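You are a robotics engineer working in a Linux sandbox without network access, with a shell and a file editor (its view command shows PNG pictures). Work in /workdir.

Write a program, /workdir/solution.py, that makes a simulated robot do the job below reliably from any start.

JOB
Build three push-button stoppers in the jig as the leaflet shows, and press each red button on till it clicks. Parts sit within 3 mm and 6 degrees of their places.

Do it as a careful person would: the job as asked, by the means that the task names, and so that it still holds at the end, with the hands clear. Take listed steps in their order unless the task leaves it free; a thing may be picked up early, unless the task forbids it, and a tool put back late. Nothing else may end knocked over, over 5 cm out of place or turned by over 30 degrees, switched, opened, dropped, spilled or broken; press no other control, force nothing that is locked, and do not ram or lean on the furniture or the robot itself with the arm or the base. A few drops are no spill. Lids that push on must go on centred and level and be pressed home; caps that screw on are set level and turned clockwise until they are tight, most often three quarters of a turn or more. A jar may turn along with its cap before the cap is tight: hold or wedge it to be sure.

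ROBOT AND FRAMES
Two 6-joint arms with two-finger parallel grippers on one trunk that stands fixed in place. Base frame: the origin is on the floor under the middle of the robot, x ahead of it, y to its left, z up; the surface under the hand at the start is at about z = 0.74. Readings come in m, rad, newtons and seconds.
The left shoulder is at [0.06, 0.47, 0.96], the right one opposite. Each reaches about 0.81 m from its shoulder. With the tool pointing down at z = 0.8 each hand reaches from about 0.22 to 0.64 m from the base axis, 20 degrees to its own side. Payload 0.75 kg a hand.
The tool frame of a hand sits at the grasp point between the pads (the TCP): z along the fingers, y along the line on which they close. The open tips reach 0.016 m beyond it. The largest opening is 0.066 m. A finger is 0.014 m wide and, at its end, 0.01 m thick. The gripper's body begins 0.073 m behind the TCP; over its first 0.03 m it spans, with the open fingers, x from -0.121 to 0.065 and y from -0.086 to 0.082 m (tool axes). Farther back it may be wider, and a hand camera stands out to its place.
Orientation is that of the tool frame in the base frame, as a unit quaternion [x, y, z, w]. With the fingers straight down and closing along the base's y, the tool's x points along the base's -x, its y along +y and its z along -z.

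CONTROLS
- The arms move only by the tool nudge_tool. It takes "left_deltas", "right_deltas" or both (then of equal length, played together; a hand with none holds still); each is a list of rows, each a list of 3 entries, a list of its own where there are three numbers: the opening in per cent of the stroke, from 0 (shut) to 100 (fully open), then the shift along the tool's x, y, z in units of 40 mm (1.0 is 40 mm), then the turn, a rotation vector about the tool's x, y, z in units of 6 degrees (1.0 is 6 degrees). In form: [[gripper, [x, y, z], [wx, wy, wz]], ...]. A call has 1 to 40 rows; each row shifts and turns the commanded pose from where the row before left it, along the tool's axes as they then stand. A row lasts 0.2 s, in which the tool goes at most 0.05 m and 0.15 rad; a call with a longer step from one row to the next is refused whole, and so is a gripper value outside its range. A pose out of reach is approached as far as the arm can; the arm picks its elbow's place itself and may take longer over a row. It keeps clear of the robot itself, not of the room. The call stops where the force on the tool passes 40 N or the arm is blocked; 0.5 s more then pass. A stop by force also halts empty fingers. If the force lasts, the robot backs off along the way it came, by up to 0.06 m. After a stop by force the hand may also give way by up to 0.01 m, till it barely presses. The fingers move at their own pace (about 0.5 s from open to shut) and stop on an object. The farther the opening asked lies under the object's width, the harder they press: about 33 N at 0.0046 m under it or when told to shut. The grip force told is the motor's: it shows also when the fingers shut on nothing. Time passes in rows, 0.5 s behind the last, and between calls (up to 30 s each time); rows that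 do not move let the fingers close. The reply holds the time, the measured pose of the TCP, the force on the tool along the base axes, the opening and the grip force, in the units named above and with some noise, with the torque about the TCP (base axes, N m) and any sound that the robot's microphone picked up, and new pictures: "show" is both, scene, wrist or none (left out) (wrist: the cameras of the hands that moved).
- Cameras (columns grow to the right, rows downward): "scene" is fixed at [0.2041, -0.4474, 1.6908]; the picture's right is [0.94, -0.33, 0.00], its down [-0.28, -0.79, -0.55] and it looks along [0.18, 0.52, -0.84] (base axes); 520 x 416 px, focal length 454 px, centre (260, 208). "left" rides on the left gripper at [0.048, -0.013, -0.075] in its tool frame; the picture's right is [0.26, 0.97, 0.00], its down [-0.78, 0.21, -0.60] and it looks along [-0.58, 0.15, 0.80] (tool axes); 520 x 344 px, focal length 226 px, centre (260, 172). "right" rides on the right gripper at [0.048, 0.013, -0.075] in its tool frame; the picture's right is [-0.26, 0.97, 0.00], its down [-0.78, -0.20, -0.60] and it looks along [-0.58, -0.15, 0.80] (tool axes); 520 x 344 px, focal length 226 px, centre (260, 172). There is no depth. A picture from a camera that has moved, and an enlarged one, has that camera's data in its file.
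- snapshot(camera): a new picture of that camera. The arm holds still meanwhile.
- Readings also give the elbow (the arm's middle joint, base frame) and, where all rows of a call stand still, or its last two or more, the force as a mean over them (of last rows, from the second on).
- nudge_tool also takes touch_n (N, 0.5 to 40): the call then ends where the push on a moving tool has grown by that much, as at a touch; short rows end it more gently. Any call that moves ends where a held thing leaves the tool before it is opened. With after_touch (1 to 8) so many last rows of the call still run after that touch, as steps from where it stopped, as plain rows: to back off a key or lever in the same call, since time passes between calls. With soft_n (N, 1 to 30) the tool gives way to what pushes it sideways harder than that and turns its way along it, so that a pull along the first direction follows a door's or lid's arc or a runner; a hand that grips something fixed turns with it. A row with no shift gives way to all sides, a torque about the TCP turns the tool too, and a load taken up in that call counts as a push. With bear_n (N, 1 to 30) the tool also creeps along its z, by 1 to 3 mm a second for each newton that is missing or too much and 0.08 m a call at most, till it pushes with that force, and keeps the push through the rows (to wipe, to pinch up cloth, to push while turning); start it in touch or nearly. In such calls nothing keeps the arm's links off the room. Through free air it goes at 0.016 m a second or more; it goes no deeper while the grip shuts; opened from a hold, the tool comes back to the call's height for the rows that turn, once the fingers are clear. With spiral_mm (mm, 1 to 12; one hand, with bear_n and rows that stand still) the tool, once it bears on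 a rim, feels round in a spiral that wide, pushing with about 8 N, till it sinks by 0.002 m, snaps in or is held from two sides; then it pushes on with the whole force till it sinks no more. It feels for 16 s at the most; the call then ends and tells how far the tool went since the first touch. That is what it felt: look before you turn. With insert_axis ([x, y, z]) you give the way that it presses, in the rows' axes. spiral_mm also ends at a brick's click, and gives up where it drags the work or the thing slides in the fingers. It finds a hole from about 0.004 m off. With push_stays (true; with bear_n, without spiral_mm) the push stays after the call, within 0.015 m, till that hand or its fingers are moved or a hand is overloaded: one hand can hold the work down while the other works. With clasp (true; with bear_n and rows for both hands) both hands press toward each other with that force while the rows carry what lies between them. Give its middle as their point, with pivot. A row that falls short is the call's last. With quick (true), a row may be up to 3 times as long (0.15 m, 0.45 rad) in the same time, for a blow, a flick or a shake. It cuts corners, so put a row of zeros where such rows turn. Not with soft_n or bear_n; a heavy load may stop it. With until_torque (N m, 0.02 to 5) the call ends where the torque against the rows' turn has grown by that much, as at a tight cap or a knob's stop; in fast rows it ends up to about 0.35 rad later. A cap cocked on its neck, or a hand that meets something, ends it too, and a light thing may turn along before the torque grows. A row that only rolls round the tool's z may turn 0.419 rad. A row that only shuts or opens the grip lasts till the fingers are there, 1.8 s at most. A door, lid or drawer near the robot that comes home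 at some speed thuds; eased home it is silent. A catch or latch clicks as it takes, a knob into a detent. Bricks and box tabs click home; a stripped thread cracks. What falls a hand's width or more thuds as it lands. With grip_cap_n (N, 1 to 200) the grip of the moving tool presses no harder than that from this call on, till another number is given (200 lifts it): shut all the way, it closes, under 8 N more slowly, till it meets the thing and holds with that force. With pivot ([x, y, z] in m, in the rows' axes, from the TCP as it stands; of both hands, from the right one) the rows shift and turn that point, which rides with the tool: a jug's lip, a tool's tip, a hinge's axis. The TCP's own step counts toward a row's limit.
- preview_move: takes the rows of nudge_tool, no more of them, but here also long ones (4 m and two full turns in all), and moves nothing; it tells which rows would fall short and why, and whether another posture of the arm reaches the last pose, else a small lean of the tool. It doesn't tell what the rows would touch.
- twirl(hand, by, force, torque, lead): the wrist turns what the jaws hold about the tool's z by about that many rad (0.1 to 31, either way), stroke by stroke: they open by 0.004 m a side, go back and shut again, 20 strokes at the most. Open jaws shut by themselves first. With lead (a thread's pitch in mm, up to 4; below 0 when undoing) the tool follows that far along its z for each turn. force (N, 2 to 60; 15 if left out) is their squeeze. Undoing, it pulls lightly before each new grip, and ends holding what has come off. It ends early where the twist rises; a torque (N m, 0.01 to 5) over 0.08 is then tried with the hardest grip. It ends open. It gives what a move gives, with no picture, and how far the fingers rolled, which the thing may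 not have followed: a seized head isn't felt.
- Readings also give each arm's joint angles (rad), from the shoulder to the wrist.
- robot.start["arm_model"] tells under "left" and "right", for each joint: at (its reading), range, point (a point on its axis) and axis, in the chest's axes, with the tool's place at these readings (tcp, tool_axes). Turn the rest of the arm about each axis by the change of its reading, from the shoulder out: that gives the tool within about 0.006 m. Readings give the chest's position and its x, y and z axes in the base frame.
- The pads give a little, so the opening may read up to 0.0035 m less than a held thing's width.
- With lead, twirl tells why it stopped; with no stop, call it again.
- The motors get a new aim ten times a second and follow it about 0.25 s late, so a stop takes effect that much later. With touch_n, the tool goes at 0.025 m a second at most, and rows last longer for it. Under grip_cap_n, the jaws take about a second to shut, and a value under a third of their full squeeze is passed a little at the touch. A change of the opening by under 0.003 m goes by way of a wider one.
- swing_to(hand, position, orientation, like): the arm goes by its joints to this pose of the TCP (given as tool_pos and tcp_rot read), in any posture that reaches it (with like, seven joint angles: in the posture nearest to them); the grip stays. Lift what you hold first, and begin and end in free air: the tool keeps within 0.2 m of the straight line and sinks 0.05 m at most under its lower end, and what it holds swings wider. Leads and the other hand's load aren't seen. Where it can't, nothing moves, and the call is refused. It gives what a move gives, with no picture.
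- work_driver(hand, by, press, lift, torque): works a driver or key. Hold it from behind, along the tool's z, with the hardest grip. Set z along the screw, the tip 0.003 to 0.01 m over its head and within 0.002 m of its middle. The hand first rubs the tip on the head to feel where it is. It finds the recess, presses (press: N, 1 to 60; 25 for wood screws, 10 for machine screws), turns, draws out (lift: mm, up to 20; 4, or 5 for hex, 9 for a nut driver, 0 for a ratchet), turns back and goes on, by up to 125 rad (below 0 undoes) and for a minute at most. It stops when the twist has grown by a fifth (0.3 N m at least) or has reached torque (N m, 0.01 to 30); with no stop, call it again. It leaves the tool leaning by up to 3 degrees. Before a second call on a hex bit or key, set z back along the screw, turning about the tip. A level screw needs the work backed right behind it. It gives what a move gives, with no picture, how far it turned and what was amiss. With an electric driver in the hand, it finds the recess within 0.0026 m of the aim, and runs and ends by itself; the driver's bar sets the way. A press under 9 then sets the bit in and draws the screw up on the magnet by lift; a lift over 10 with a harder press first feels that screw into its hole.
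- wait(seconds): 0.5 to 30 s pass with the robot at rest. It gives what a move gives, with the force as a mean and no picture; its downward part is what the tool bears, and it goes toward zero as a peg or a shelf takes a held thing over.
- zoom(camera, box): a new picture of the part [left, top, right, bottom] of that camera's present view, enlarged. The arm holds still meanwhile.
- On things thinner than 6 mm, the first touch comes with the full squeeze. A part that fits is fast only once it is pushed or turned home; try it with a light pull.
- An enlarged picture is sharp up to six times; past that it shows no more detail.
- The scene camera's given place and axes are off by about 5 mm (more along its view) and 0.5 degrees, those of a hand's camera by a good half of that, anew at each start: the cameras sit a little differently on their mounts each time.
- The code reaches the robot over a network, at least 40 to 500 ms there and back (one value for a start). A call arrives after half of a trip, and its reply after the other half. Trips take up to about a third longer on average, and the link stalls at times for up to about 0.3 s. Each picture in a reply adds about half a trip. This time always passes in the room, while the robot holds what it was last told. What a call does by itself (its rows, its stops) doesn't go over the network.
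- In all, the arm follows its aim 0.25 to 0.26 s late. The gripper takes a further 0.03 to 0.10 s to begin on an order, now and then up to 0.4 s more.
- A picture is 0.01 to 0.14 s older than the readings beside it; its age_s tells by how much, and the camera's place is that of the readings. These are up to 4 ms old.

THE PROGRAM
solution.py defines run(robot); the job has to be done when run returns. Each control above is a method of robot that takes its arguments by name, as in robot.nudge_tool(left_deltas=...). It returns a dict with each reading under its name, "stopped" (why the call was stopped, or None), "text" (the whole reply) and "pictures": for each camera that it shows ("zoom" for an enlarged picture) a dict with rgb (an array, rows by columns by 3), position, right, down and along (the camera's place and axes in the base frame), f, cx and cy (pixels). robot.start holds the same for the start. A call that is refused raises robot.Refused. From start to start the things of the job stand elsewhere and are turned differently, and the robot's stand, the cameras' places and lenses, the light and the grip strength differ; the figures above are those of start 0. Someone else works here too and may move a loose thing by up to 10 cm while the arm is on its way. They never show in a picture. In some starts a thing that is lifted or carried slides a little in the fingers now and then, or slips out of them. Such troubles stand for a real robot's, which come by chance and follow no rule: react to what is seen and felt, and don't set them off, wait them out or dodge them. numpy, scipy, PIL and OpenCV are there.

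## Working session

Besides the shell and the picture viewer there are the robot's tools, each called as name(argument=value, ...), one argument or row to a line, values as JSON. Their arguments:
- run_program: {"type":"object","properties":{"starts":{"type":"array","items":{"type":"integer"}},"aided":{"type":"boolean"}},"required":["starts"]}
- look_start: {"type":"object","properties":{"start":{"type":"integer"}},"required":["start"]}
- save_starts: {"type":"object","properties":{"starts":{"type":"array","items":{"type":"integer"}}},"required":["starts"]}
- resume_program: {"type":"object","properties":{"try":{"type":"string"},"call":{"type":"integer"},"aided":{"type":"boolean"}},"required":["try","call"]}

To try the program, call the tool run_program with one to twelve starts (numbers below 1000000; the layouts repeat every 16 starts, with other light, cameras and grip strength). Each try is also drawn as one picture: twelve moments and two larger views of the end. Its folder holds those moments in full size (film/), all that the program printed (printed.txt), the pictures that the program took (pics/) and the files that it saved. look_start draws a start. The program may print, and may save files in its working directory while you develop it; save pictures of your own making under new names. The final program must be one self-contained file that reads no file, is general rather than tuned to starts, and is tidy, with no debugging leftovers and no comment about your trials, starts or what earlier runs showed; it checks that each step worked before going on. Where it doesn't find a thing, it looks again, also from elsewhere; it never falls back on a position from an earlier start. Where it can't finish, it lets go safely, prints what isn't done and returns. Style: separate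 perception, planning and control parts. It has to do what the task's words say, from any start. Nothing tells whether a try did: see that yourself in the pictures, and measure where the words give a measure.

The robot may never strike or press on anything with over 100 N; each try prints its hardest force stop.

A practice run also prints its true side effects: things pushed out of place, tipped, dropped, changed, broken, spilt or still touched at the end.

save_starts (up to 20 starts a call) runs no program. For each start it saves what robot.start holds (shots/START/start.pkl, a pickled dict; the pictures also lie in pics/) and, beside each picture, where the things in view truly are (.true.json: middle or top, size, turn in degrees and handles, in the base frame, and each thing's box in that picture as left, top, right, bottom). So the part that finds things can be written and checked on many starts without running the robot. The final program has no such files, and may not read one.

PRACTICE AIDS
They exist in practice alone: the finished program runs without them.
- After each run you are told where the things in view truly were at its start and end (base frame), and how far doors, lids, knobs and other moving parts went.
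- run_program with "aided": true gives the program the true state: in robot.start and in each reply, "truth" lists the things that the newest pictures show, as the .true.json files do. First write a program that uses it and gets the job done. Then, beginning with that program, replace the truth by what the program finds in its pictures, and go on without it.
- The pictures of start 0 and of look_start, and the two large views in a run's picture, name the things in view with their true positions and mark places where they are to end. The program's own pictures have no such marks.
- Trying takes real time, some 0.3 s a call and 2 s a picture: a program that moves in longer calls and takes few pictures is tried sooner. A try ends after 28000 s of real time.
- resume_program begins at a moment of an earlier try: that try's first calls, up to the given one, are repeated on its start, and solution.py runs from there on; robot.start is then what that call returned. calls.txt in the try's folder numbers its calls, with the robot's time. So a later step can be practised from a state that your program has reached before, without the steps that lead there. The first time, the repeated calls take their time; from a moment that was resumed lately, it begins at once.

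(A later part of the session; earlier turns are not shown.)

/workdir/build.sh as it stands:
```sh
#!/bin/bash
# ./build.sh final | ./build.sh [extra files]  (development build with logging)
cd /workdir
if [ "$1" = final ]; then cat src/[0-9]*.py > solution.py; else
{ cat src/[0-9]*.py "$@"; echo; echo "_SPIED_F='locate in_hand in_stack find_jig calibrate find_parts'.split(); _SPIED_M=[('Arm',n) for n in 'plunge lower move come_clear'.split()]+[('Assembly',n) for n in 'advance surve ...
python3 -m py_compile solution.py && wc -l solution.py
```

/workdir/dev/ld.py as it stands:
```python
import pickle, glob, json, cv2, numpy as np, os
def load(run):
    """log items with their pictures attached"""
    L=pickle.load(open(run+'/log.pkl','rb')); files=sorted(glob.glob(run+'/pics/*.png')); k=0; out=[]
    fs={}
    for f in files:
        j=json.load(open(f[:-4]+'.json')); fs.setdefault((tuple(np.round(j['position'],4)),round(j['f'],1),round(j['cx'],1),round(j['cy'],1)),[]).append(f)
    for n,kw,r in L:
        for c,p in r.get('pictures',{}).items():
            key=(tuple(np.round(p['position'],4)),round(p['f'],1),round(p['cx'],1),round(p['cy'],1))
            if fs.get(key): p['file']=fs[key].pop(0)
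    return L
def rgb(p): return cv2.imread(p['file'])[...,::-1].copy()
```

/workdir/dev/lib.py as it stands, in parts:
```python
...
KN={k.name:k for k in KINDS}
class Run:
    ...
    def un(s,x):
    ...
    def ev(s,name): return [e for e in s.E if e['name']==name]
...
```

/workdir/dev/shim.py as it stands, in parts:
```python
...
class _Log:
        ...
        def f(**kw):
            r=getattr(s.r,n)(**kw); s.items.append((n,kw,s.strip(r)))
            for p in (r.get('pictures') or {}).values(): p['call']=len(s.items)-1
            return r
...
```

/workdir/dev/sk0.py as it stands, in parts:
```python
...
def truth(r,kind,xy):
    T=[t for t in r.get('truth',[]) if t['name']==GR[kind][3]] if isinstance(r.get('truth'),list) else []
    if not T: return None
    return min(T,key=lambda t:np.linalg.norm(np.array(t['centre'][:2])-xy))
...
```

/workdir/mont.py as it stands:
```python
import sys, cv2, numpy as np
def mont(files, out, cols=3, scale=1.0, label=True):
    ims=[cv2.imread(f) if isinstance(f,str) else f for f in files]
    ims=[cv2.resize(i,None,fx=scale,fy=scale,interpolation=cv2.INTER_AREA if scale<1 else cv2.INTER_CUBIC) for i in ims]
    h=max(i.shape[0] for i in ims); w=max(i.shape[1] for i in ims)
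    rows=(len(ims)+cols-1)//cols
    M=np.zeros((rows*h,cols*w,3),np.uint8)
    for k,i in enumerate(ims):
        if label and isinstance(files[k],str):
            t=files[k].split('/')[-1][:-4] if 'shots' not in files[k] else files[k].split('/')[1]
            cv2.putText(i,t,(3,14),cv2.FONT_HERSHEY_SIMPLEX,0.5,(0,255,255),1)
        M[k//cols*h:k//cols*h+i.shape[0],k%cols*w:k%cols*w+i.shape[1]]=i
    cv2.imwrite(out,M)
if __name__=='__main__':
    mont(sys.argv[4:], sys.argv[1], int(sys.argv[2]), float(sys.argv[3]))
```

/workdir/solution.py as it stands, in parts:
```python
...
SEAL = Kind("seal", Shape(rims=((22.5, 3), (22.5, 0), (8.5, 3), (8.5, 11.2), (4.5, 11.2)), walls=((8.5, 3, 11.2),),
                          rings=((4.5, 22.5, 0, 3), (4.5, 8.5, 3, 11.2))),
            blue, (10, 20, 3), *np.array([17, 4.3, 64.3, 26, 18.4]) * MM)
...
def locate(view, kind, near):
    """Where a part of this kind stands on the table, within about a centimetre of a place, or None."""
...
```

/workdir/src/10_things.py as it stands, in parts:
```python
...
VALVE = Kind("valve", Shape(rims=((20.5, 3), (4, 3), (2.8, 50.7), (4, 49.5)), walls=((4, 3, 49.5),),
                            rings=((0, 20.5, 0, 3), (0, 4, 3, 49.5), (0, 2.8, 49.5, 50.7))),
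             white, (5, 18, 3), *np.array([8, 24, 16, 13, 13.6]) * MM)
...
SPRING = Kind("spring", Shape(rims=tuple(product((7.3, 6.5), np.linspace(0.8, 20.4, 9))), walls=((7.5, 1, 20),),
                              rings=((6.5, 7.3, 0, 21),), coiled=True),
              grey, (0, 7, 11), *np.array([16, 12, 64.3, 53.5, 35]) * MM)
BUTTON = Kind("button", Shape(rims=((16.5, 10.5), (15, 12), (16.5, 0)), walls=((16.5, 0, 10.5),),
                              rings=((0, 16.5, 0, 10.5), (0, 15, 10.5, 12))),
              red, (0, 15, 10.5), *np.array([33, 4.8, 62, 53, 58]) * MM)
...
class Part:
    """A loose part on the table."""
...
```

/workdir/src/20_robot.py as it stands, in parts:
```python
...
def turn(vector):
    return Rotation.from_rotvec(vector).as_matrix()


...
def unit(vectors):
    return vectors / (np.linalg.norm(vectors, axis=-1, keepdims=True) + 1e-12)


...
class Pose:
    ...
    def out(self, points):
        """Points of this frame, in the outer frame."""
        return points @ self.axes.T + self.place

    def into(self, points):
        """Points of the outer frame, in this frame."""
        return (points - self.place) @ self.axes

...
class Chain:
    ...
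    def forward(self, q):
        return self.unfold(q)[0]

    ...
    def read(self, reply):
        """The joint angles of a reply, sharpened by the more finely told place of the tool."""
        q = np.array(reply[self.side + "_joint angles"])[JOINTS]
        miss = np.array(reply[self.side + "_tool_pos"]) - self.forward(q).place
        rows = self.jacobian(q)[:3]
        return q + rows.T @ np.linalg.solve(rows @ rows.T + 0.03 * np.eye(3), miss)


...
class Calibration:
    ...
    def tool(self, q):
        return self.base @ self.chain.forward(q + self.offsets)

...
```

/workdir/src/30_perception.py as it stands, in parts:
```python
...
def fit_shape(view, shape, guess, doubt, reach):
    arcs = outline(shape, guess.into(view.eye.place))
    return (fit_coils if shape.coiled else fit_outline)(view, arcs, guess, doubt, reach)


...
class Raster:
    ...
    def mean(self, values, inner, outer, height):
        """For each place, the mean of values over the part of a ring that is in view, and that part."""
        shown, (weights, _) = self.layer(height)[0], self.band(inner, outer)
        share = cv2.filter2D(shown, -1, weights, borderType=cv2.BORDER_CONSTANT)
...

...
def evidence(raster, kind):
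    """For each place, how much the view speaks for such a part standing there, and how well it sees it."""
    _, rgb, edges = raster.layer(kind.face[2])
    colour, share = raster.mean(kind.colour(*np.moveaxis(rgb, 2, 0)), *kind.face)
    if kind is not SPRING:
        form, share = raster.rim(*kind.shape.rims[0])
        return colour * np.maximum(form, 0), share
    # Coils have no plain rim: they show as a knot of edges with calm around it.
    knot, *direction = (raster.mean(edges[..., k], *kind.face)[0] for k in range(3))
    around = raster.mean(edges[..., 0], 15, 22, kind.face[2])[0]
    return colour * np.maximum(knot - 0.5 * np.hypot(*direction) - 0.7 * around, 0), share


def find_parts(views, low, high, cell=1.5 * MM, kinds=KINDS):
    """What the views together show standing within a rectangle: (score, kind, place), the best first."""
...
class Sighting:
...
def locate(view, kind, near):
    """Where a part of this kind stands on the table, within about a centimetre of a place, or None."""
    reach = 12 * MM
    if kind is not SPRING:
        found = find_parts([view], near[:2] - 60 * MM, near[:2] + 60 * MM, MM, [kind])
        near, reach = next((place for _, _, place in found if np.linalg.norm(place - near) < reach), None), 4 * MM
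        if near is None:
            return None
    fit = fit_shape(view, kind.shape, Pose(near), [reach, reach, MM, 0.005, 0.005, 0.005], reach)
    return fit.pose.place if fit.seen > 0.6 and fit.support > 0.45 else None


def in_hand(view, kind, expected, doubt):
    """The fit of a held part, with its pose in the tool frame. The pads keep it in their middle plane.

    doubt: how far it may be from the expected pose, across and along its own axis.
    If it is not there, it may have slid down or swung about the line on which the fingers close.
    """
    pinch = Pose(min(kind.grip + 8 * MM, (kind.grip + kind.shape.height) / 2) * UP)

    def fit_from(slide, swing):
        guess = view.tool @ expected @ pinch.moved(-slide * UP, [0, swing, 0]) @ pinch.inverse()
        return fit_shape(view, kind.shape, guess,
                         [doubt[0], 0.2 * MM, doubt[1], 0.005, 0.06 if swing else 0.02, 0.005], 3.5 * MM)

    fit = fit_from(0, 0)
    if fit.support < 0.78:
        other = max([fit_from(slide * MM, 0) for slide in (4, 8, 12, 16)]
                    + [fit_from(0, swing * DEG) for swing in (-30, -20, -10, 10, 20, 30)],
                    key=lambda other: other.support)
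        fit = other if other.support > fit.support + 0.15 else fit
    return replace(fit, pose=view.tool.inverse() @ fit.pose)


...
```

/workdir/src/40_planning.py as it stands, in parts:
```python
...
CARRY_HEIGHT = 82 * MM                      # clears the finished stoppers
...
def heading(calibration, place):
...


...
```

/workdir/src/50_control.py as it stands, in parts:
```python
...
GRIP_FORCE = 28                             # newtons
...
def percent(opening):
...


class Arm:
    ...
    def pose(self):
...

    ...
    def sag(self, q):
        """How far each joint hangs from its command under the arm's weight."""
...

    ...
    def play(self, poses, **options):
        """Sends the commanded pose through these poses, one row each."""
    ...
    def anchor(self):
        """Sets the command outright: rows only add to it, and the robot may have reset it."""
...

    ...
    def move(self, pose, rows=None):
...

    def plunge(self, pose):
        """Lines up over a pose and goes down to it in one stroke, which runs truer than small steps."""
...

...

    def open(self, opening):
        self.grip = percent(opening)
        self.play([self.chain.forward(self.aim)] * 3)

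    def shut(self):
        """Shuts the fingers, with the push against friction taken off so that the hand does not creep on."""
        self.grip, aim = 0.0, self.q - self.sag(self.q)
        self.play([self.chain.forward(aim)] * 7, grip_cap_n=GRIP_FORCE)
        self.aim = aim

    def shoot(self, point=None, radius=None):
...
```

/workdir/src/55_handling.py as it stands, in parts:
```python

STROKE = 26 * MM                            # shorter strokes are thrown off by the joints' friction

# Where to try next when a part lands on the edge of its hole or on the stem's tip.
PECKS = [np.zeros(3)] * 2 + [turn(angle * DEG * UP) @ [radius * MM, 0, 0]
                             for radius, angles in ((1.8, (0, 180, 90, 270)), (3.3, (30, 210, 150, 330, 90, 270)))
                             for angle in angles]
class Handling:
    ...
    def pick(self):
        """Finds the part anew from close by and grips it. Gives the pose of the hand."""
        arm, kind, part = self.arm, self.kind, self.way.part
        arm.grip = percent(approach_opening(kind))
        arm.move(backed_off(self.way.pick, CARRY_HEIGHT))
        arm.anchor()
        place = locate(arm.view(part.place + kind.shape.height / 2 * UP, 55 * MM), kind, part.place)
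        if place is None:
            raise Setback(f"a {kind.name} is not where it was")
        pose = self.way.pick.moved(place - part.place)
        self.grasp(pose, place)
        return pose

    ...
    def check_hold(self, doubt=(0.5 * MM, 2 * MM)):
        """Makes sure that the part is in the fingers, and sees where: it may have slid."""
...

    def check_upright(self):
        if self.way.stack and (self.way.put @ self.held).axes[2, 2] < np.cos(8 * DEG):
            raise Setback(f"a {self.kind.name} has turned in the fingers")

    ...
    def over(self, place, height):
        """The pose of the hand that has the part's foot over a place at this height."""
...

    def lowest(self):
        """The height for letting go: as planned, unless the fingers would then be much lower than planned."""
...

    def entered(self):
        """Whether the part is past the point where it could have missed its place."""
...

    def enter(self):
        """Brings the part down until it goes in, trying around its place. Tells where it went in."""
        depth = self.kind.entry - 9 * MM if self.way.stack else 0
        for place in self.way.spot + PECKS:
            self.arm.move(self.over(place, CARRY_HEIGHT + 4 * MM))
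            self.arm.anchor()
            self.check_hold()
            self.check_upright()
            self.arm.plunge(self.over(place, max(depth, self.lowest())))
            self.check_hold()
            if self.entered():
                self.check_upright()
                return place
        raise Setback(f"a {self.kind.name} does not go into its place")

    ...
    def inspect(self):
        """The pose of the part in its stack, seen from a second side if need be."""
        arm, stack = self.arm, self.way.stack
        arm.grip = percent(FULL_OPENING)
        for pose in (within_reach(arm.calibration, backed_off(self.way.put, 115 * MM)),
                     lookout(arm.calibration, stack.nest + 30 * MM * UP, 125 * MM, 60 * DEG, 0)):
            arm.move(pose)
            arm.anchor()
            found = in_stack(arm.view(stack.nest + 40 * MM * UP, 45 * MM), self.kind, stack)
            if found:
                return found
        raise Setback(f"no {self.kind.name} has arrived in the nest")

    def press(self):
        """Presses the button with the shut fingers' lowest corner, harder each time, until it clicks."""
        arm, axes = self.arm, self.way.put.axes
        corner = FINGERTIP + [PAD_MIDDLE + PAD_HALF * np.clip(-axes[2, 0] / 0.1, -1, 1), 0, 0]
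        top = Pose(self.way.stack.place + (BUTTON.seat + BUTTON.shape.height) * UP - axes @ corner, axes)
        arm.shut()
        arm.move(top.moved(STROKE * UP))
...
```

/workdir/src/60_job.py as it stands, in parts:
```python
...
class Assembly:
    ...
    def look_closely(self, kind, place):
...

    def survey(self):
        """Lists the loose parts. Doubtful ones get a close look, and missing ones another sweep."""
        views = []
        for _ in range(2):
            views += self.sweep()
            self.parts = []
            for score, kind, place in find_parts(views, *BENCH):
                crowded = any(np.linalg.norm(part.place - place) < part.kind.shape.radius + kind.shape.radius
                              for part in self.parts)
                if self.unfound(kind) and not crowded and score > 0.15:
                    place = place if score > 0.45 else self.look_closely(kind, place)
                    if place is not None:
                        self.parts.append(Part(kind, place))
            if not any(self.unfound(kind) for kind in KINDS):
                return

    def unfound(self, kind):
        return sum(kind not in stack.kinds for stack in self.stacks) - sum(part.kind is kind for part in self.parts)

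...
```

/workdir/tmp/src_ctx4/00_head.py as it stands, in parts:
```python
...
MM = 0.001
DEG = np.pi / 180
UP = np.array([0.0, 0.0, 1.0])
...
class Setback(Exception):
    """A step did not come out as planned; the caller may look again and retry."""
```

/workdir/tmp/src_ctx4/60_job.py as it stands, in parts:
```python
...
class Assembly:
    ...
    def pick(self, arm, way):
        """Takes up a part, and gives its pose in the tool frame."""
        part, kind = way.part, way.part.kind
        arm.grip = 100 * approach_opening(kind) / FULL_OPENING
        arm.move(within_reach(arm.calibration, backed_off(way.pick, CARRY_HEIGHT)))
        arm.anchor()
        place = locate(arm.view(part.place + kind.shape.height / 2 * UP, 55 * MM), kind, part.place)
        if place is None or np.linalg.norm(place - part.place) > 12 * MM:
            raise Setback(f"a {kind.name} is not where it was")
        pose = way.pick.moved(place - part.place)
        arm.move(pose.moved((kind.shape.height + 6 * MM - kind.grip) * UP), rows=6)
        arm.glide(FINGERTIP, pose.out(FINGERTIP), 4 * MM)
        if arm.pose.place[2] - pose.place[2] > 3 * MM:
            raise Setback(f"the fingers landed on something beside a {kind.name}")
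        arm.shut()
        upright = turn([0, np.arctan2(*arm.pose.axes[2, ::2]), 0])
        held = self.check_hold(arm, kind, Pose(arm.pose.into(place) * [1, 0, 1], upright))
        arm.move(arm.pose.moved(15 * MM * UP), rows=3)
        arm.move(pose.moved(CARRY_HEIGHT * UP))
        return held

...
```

View /workdir/tmp/a.png

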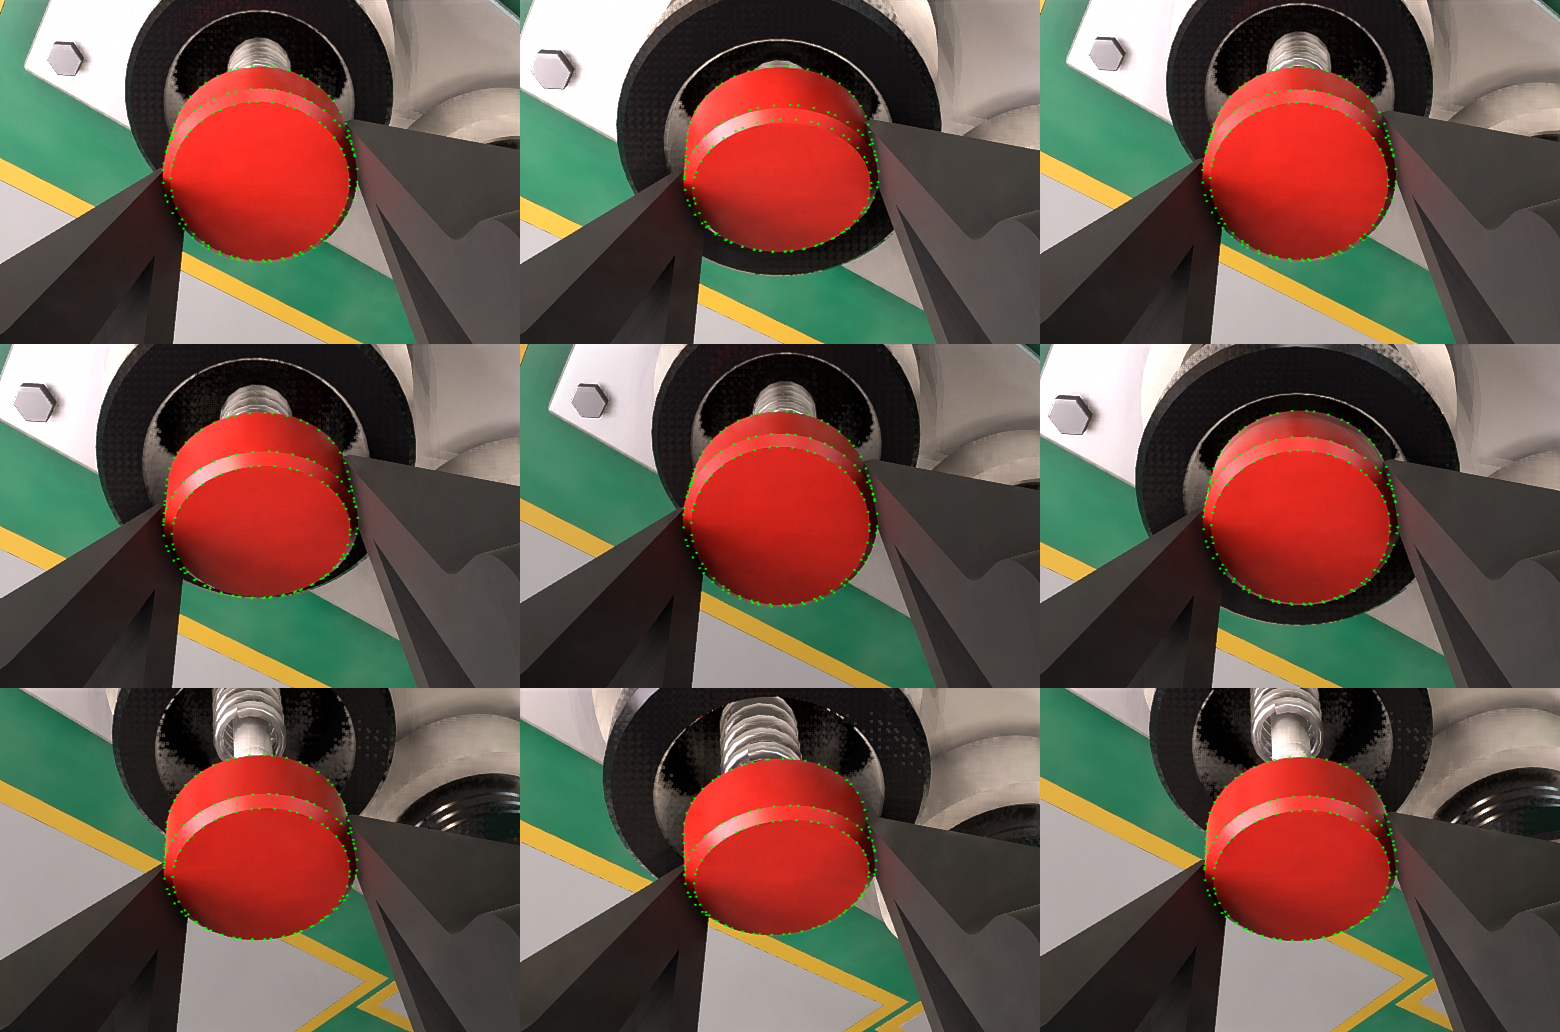

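```bash
cd /workdir && python3 tmp/e6.py runs/028_start* runs/027_start*; cat > tmp/e12.py <<'EOF'
# static aim error for entering strokes: (true part - true stem) - (read part - spot), radial/tangential
exec(open('dev/lib.py').read())
D={}
for run in sys.argv[1:]:
    if not os.path.exists(run+'/events.pkl'): continue
    R=Run(run)
    for o in R.ev('enter'):
        w=R.un(o['args'][0])[1]; k=w.part.kind
        if not w.stack or k is VALVE: continue
        H=[e for e in R.E if o['call']<=e['call']<o['end'] and e['name']=='in_hand'][0]
        v=R.un(H['args'][0]); A=turn(-heading(v.cal,w.spot)*UP)[:2]*1e3; c=v.shot.picture['call']
        p=v.tool.out(R.un(H['out']).pose.place); T=R.truth(c,k); V=[t for t in R.truth(c,VALVE) if np.linalg.norm((t[0]-w.spot)[:2])<.01]
        if not T or not V: continue
        t=min(T,key=lambda t:np.linalg.norm(t[0]-p))
        D.setdefault(k.name,[]).append(np.r_[A@((t[0]-V[0][0])-(p-w.spot)),A@(t[0]-p),A@(w.spot-V[0][0]),A@(w.stack.nest-V[0][0])])
for k,v in D.items(): v=np.array(v); print(k,len(v),'mean',v.mean(0),'sd',v.std(0),'max',v.max(0)[:2],v.min(0)[:2])
EOF
python3 tmp/e12.py runs/028_start* runs/027_start*
```

```text
('grasp', 'valve') 57 mean [-0.33 -0.01  0.03  0.  ] sd [0.68 0.44 0.65 0.14] max [1.89 1.32 1.77]
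('enter', 'valve') 56 mean [ 0.12  0.05  1.48 -0.08] sd [0.52 0.54 0.92 0.14] max [1.8  1.43 3.97]
('grasp', 'seal') 61 mean [ 0.13 -0.01  0.35 -0.03] sd [0.97 0.45 0.91 0.27] max [2.5  1.24 2.41]
('enter', 'seal') 59 mean [-0.1   0.06  0.2  -0.  ] sd [0.55 0.46 0.72 0.13] max [1.56 1.62 2.11]
('grasp', 'body') 55 mean [-0.28  0.04 -0.14 -0.01] sd [0.97 0.45 1.3  0.28] max [2.84 1.18 3.81]
('enter', 'body') 54 mean [0.06 0.01 0.13 0.01] sd [0.54 0.47 0.65 0.16] max [1.22 1.14 1.91]
('grasp', 'spring') 56 mean [-0.08 -0.12  0.32 -0.  ] sd [1.01 0.47 1.09 0.25] max [2.18 1.13 2.91]
('enter', 'spring') 58 mean [-0.05 -0.16  0.35 -0.03] sd [0.6  0.54 0.78 0.13] max [2.29 1.71 2.35]
('grasp', 'button') 55 mean [ 0.26 -0.01  0.51 -0.11] sd [1.15 0.48 1.09 0.3 ] max [2.87 1.44 2.64]
('enter', 'button') 18 mean [ 0.52  0.14  2.89 -0.17] sd [0.86 0.43 1.62 0.19] max [1.7  0.98 3.96]
seal 54 mean [ 0.3  -0.18  0.03 -0.17  0.27 -0.    0.23 -0.11] sd [0.78 0.53 0.58 0.45 0.61 0.44 0.58 0.53] max [1.98 0.95] [-1.44 -1.19]
body 54 mean [-0.41 -0.01 -0.47  0.08  0.07 -0.09  0.01 -0.16] sd [0.75 0.54 0.59 0.51 0.51 0.47 0.54 0.47] max [1.25 1.42] [-1.86 -1.53]
spring 54 mean [-0.35 -0.17 -0.52  0.    0.16 -0.18  0.11 -0.16] sd [1.06 0.65 0.98 0.49 0.47 0.55 0.46 0.52] max [2.91 1.03] [-2.33 -2.64]
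button 55 mean [ 0.78  0.    0.5   0.13  0.28 -0.13  0.2  -0.08] sd [0.63 0.66 0.43 0.42 0.52 0.58 0.48 0.53] max [2.15 1.45] [-0.47 -1.15]
```

```bash
cd /workdir && grep -n -i "stop" runs/028_start23/calls.txt | head; python3 - <<'EOF'
exec(open('dev/lib.py').read())
for run in sorted(glob.glob('runs/02[78]_start*')):
    if not os.path.exists(run+'/log.pkl'): continue
    L=load(run)
    for i,(n,kw,r) in enumerate(L):
        if r.get('stopped'): print(run,i,r['stopped'])
EOF
python3 tmp/l1.py runs/028_start23 right 421 432 button
```

```text
runs/028_start23 426 stopped in row 1 (right hand): the force on the tool passed its limit at 40 N (the readings are from after the stop); the commanded pose is now the measured one
421 swing 0 [] tip [  2.3 -83.3  89.8] w 31.7 F [-5.8, -3.8, -0.5]  
422 zoom [] [([203.0, -14.0, 0.0], 0), ([-71.0, -292.0, 0.0], 0), ([2.0, -84.0, 85.0], 0)]
423 nudge 2 ['in_hand', 'plunge'] tip [  2.6 -83.8  89.2] w 31.7 F [2.0, 1.9, 1.9]  
424 nudge 5 ['move'] tip [  2.8 -83.7  62.6] w 31.7 F [-2.7, -1.6, 13.7] snap 
425 zoom [] [([203.0, -14.0, 0.0], 0), ([-71.0, -292.0, 0.0], 0), ([2.0, -85.0, 57.0], 1)]
426 nudge 3 ['in_hand'] tip [  3.5 -84.4  61.3] w 41.8 F [-0.7, -0.6, 0.3]  stopped in row 1 (right hand): the force on the tool passed 
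427 nudge 3 ['move'] tip [  7.3 -82.2  89. ] w 37.5 F [-0.5, 0.5, -5.8]  
428 nudge 3 ['settle', 'inspect', 'move'] tip [  6.  -81.1 123.2] w 65.6 F [-0.2, -0.3, -5.2]  
429 swing 0 [] tip [  6.2 -81.2 123.5] w 65.6 F [0.1, -0.8, -0.4]  
430 zoom [] [([203.0, -14.0, 0.0], 0), ([-71.0, -292.0, 0.0], 0), ([0.0, -85.0, 58.0], 0)]
431 nudge 12 ['in_stack', 'advance', 'carry_out', 'pick', 'move'] tip [ -68.7 -292.2   81.8] w 48.5 F [7.0, 1.9, -1.5]  
```

```bash
cd /workdir && cp -r src tmp/src_ctx5 && python3 - <<'EOF'
import re
def sub(f,a,b):
    s=open(f).read(); assert s.count(a)==1,(f,a,s.count(a)); open(f,'w').write(s.replace(a,b))
P='src/30_perception.py'
sub(P,'''    """Where a part of this kind stands on the table, within about a centimetre of a place, or None."""
    reach = 12 * MM
    if kind is not SPRING:
        found = find_parts([view], near[:2] - 60 * MM, near[:2] + 60 * MM, MM, [kind])
        near, reach = next((place for _, _, place in found if np.linalg.norm(place - near) < reach), None), 4 * MM
        if near is None:
            return None
    fit = fit_shape(view, kind.shape, Pose(near), [reach, reach, MM, 0.005, 0.005, 0.005], reach)
    return fit.pose.place if fit.seen > 0.6 and fit.support > 0.45 else None
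''','''    """Where a part of this kind stands on the table, within about three centimetres of a place, or None."""
    if kind.shape.coiled:
        guesses = [near] + [near + turn(angle * DEG * UP) @ [20 * MM, 0, 0] for angle in range(0, 360, 60)]
        reach, enough = 12 * MM, 0.65
    else:
        found = find_parts([view], near[:2] - 60 * MM, near[:2] + 60 * MM, MM, [kind])
        guesses = [place for _, _, place in found if np.linalg.norm(place - near) < 30 * MM][:1]
        reach, enough = 4 * MM, 0.45
    fits = [fit_shape(view, kind.shape, Pose(guess), [reach, reach, MM, 0.005, 0.005, 0.005], reach)
            for guess in guesses]
    fits = [fit for fit in fits if fit.seen > 0.6 and fit.support > enough]
    return max(fits, key=lambda fit: fit.support).pose.place if fits else None
''')
sub(P,'''    if fit.support < 0.78:
        other = max([fit_from(slide * MM, 0) for slide in (4, 8, 12, 16)]
                    + [fit_from(0, swing * DEG) for swing in (-30, -20, -10, 10, 20, 30)],
                    key=lambda other: other.support)
''','''    if fit.support < 0.78:
        swings = () if kind.shape.coiled else (-30, -20, -10, 10, 20, 30)
        other = max([fit_from(slide * MM, 0) for slide in (4, 8, 12, 16)]
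                    + [fit_from(0, swing * DEG) for swing in swings], key=lambda other: other.support)
''')
sub(P,"    if kind is not SPRING:\n        form","    if not kind.shape.coiled:\n        form")
C='src/50_control.py'
sub(C,'''    def open(self, opening):
        self.grip = percent(opening)
        self.play([self.chain.forward(self.aim)] * 3)

    def shut(self):
        """Shuts the fingers, with the push against friction taken off so that the hand does not creep on."""
        self.grip, aim = 0.0, self.q - self.sag(self.q)
        self.play([self.chain.forward(aim)] * 7, grip_cap_n=GRIP_FORCE)
        self.aim = aim
''','''    def ease(self, rows, **options):
        """Takes the push off the joints, so that the hand neither creeps on nor drops when it lets go."""
        aim = self.q - self.sag(self.q)
        self.play([self.chain.forward(aim)] * rows, **options)
        self.aim = aim

    def open(self, opening):
        if self.grip == 0:
            self.ease(2)
        self.grip = percent(opening)
        self.play([self.chain.forward(self.aim)] * 3)

    def shut(self):
        self.grip = 0.0
        self.ease(7, grip_cap_n=GRIP_FORCE)
''')
H='src/55_handling.py'
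sub(H,'''        if place is None:
            raise Setback(f"a {kind.name} is not where it was")''','''        if place is None or np.linalg.norm(place - part.place) > 12 * MM:
            raise Setback(f"a {kind.name} is not where it was")''')
sub(H,'''    def check_upright(self):
        if self.way.stack and (self.way.put @ self.held).axes[2, 2] < np.cos(8 * DEG):
''','''    def lean(self):
        """Which way, and by what sine, the part leans when it is held over its place."""
        return (self.way.put @ self.held).axes[:, 2] * [1, 1, 0]

    def check_upright(self):
        if self.way.stack and np.linalg.norm(self.lean()) > np.sin(8 * DEG):
''')
sub(H,'''        depth = self.kind.entry - 9 * MM if self.way.stack else 0
        for place in self.way.spot + PECKS:
            self.arm.move(self.over(place, CARRY_HEIGHT + 4 * MM))
            self.arm.anchor()
            self.check_hold()
            self.check_upright()
            self.arm.plunge(self.over(place, max(depth, self.lowest())))
            self.check_hold()
            if self.entered():
''','''        arm, stack = self.arm, self.way.stack
        depth = self.kind.entry - 9 * MM if stack else 0
        lead = BUTTON_LEAD * unit(arm.calibration.shoulder - self.way.spot) * (self.kind is BUTTON)
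        for peck in PECKS:
            place = (stack.place if stack else self.way.spot) + lead + peck
            arm.move(self.over(place, CARRY_HEIGHT + 4 * MM))
            arm.anchor()
            self.check_hold()
            self.check_upright()
            lean = self.lean()
            arm.plunge(self.over(place, max(depth, self.lowest())))
            self.check_hold()
            tipped = self.lean() - lean
            if stack and not arm.clicked and np.linalg.norm(tipped) > np.sin(5 * DEG):
                stack.place = stack.place - MM * unit(tipped)       # the stem tips a part away from itself
            if self.entered():
''')
sub(H,'''are thrown off by the joints' friction
''','''are thrown off by the joints' friction
BUTTON_LEAD = 0.9 * MM                      # toward the shoulder, since the arm gives way outward as it presses
''')
J='src/60_job.py'
sub(J,'''                crowded = any(np.linalg.norm(part.place - place) < part.kind.shape.radius + kind.shape.radius
                              for part in self.parts)
                if self.unfound(kind) and not crowded and score > 0.15:
                    place = place if score > 0.45 else self.look_closely(kind, place)
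                    if place is not None:
                        self.parts.append(Part(kind, place))
''','''                if self.unfound(kind) and self.has_room(kind, place) and score > 0.15:
                    if score < 0.45 or kind.shape.coiled:           # a spring's shadow looks much like the spring
                        place = self.look_closely(kind, place)
                    if place is not None and self.has_room(kind, place):
                        self.parts.append(Part(kind, place))
''')
sub(J,'''    def unfound(self, kind):''','''    def has_room(self, kind, place):
        return all(np.linalg.norm(part.place - place) > part.kind.shape.radius + kind.shape.radius
                   for part in self.parts)

    def unfound(self, kind):''')
EOF
cat > tmp/s1.py <<'EOF'
# slides between looks at a held part
exec(open('dev/lib.py').read())
n=0
for run in sys.argv[1:]:
    if not os.path.exists(run+'/events.pkl'): continue
    R=Run(run)
    for o in R.ev('carry_out'):
        H=[e for e in R.ev('in_hand') if o['call']<=e['call']<=o['end']][:2]
        if len(H)<2: continue
        k=KN[H[0]['args'][1][1]]; n+=1; d=[]
        for e in H:
            _,sh,side,val=e['args'][0]; T=replace(R.cal[side],values=val).tool(sh[2]); f=R.un(e['out']); p=T.out(f.pose.place)
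            t=R.truth(sh[1],k)
            d.append((f.pose.place,T.into(min(t,key=lambda t:np.linalg.norm(t[0]-p))[0]) if t else p*np.nan))
        a,b=(d[1][0]-d[0][0])*1e3,(d[1][1]-d[0][1])*1e3
        if max(np.linalg.norm(a),np.linalg.norm(b))>2.5: print(run[5:],o['call'],k.name,'seen',a.round(1),'true',b.round(1))
print(n)
EOF
python3 tmp/s1.py runs/02[78]_start*
```

```text
027_start13 296 spring seen [-0.1 -0.1 -2.8] true [ 0.8 -0.3  0.7]
027_start18 377 button seen [ 0.1  0.  -0.1] true [-2.2  1.1  1.2]
027_start8 107 valve seen [-0.5  0.1  0.4] true [ 2.5 -0.6 -0.4]
027_start9 371 spring seen [-1.2 -0.1 -2.3] true [ 0.1 -0.1 -0.5]
027_start9 409 button seen [ 0.2 -0.  -0.2] true [ 2.   0.8 -1.3]
028_start10 245 body seen [0.  0.1 2.7] true [ 1.7 -0.8  3.8]
028_start10 370 button seen [2.1 0.  2.6] true [1.8 0.1 2.1]
028_start21 320 spring seen [-1.2 -0.1 -2.3] true [ 0.3 -0.4 -0.2]
028_start30 109 valve seen [ 0.3 -0.1 -0. ] true [-2.1  1.5 -0.2]
028_start30 130 valve seen [-1.3  0.4  3.4] true [-1.8  1.9 -0.3]
028_start30 284 spring seen [-0.9 -0.2 -4.1] true [-0.8 -0.7  0. ]
028_start32 90 valve seen [-0.5  0.   0.4] true [ 3.  -0.4 -0.5]
028_start32 110 valve seen [-1.2  0.1  2.2] true [0.9 0.1 2.3]
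028_start32 175 seal seen [0.2 0.1 2.8] true [1.8 0.3 2.4]
028_start35 109 valve seen [0.6 0.  4.6] true [-0.8 -0.7  5. ]
028_start35 286 spring seen [-0.5  0.1 -5.2] true [ 2.6 -0.3 -0.3]
028_start8 91 valve seen [-0.4 -0.2 -0.8] true [ 1.7 -0.5 -1.9]
279
```

```bash
cd /workdir && python3 - <<'EOF'
def sub(f,a,b):
    s=open(f).read(); assert s.count(a)==1,(f,a,s.count(a)); open(f,'w').write(s.replace(a,b))
sub('src/55_handling.py',"if stack and not arm.clicked and np.linalg.norm(tipped)","if stack and self.kind in (SEAL, BUTTON) and np.linalg.norm(tipped)")
EOF
./build.sh final && (python3 -m pyflakes solution.py || true); awk 'length>120' solution.py; python3 - <<'EOF'
exec(open('/workdir/dev/lib.py').read())
R=Run('runs/028_start30')
for e in R.ev('locate'):
    a=R.un(e['args']); t=time.time(); o=locate(*a); print(a[1].name,None if o is None else (o*1e3).round(1),None if e['out'] is None else (e['out']*1e3).round(1),round(time.time()-t,1),end=' | ')
EOF
```

```text
1420 solution.py
spring [ -29.8 -246.2   -0. ] None 2.1 | spring [ 116.3 -226.9   -0. ] [ 116.3 -226.9   -0. ] 1.8 | valve [151.2  53.2   0.8] [151.2  53.2   0.8] 0.1 | valve [-73.6 408.4   1.4] [-73.6 408.4   1.4] 0.1 | valve [-114.2  320.8    1. ] [-114.2  320.8    1. ] 0.1 | seal [104.8 449.    1.4] [104.8 449.    1.4] 0.1 | seal [150.3 136.3   1.7] [150.3 136.3   1.7] 0.1 | seal [ 51.2 338.7   1.3] [ 51.2 338.7   1.3] 0.1 | body [ 88.8 248.4   0.7] [ 88.8 248.4   0.7] 0.1 | body [-75.4 112.   -0. ] [-75.4 112.   -0. ] 0.1 | body [244.2 200.    1. ] [244.2 200.    1. ] 0.1 | spring [ 116.3 -226.9   -0. ] [ 116.3 -226.9   -0. ] 2.5 | spring [ -32.9 -246.5   -0. ] [ -32.9 -246.5   -0. ] 1.9 | spring [ -24.  -248.5    0. ] [ -28.6 -234.2    0. ] 1.8 | spring [ -40.  -266.7    0. ] [ -40.  -266.7    0.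 ] 1.2 | spring [ -93.1 -286.7   -0. ] [ -93.1 -286.7   -0. ] 1.2 | button [-125.2  -21.4   -0.1] [-125.2  -21.4   -0.1] 0.1 | button [ -67.6 -185.2   -0.8] [ -67.6 -185.2   -0.8] 0.1 | button [ 139.8 -108.6    0.1] [ 139.8 -108.6    0.1] 0.1 | 
python3.13: No module named pyflakes
```

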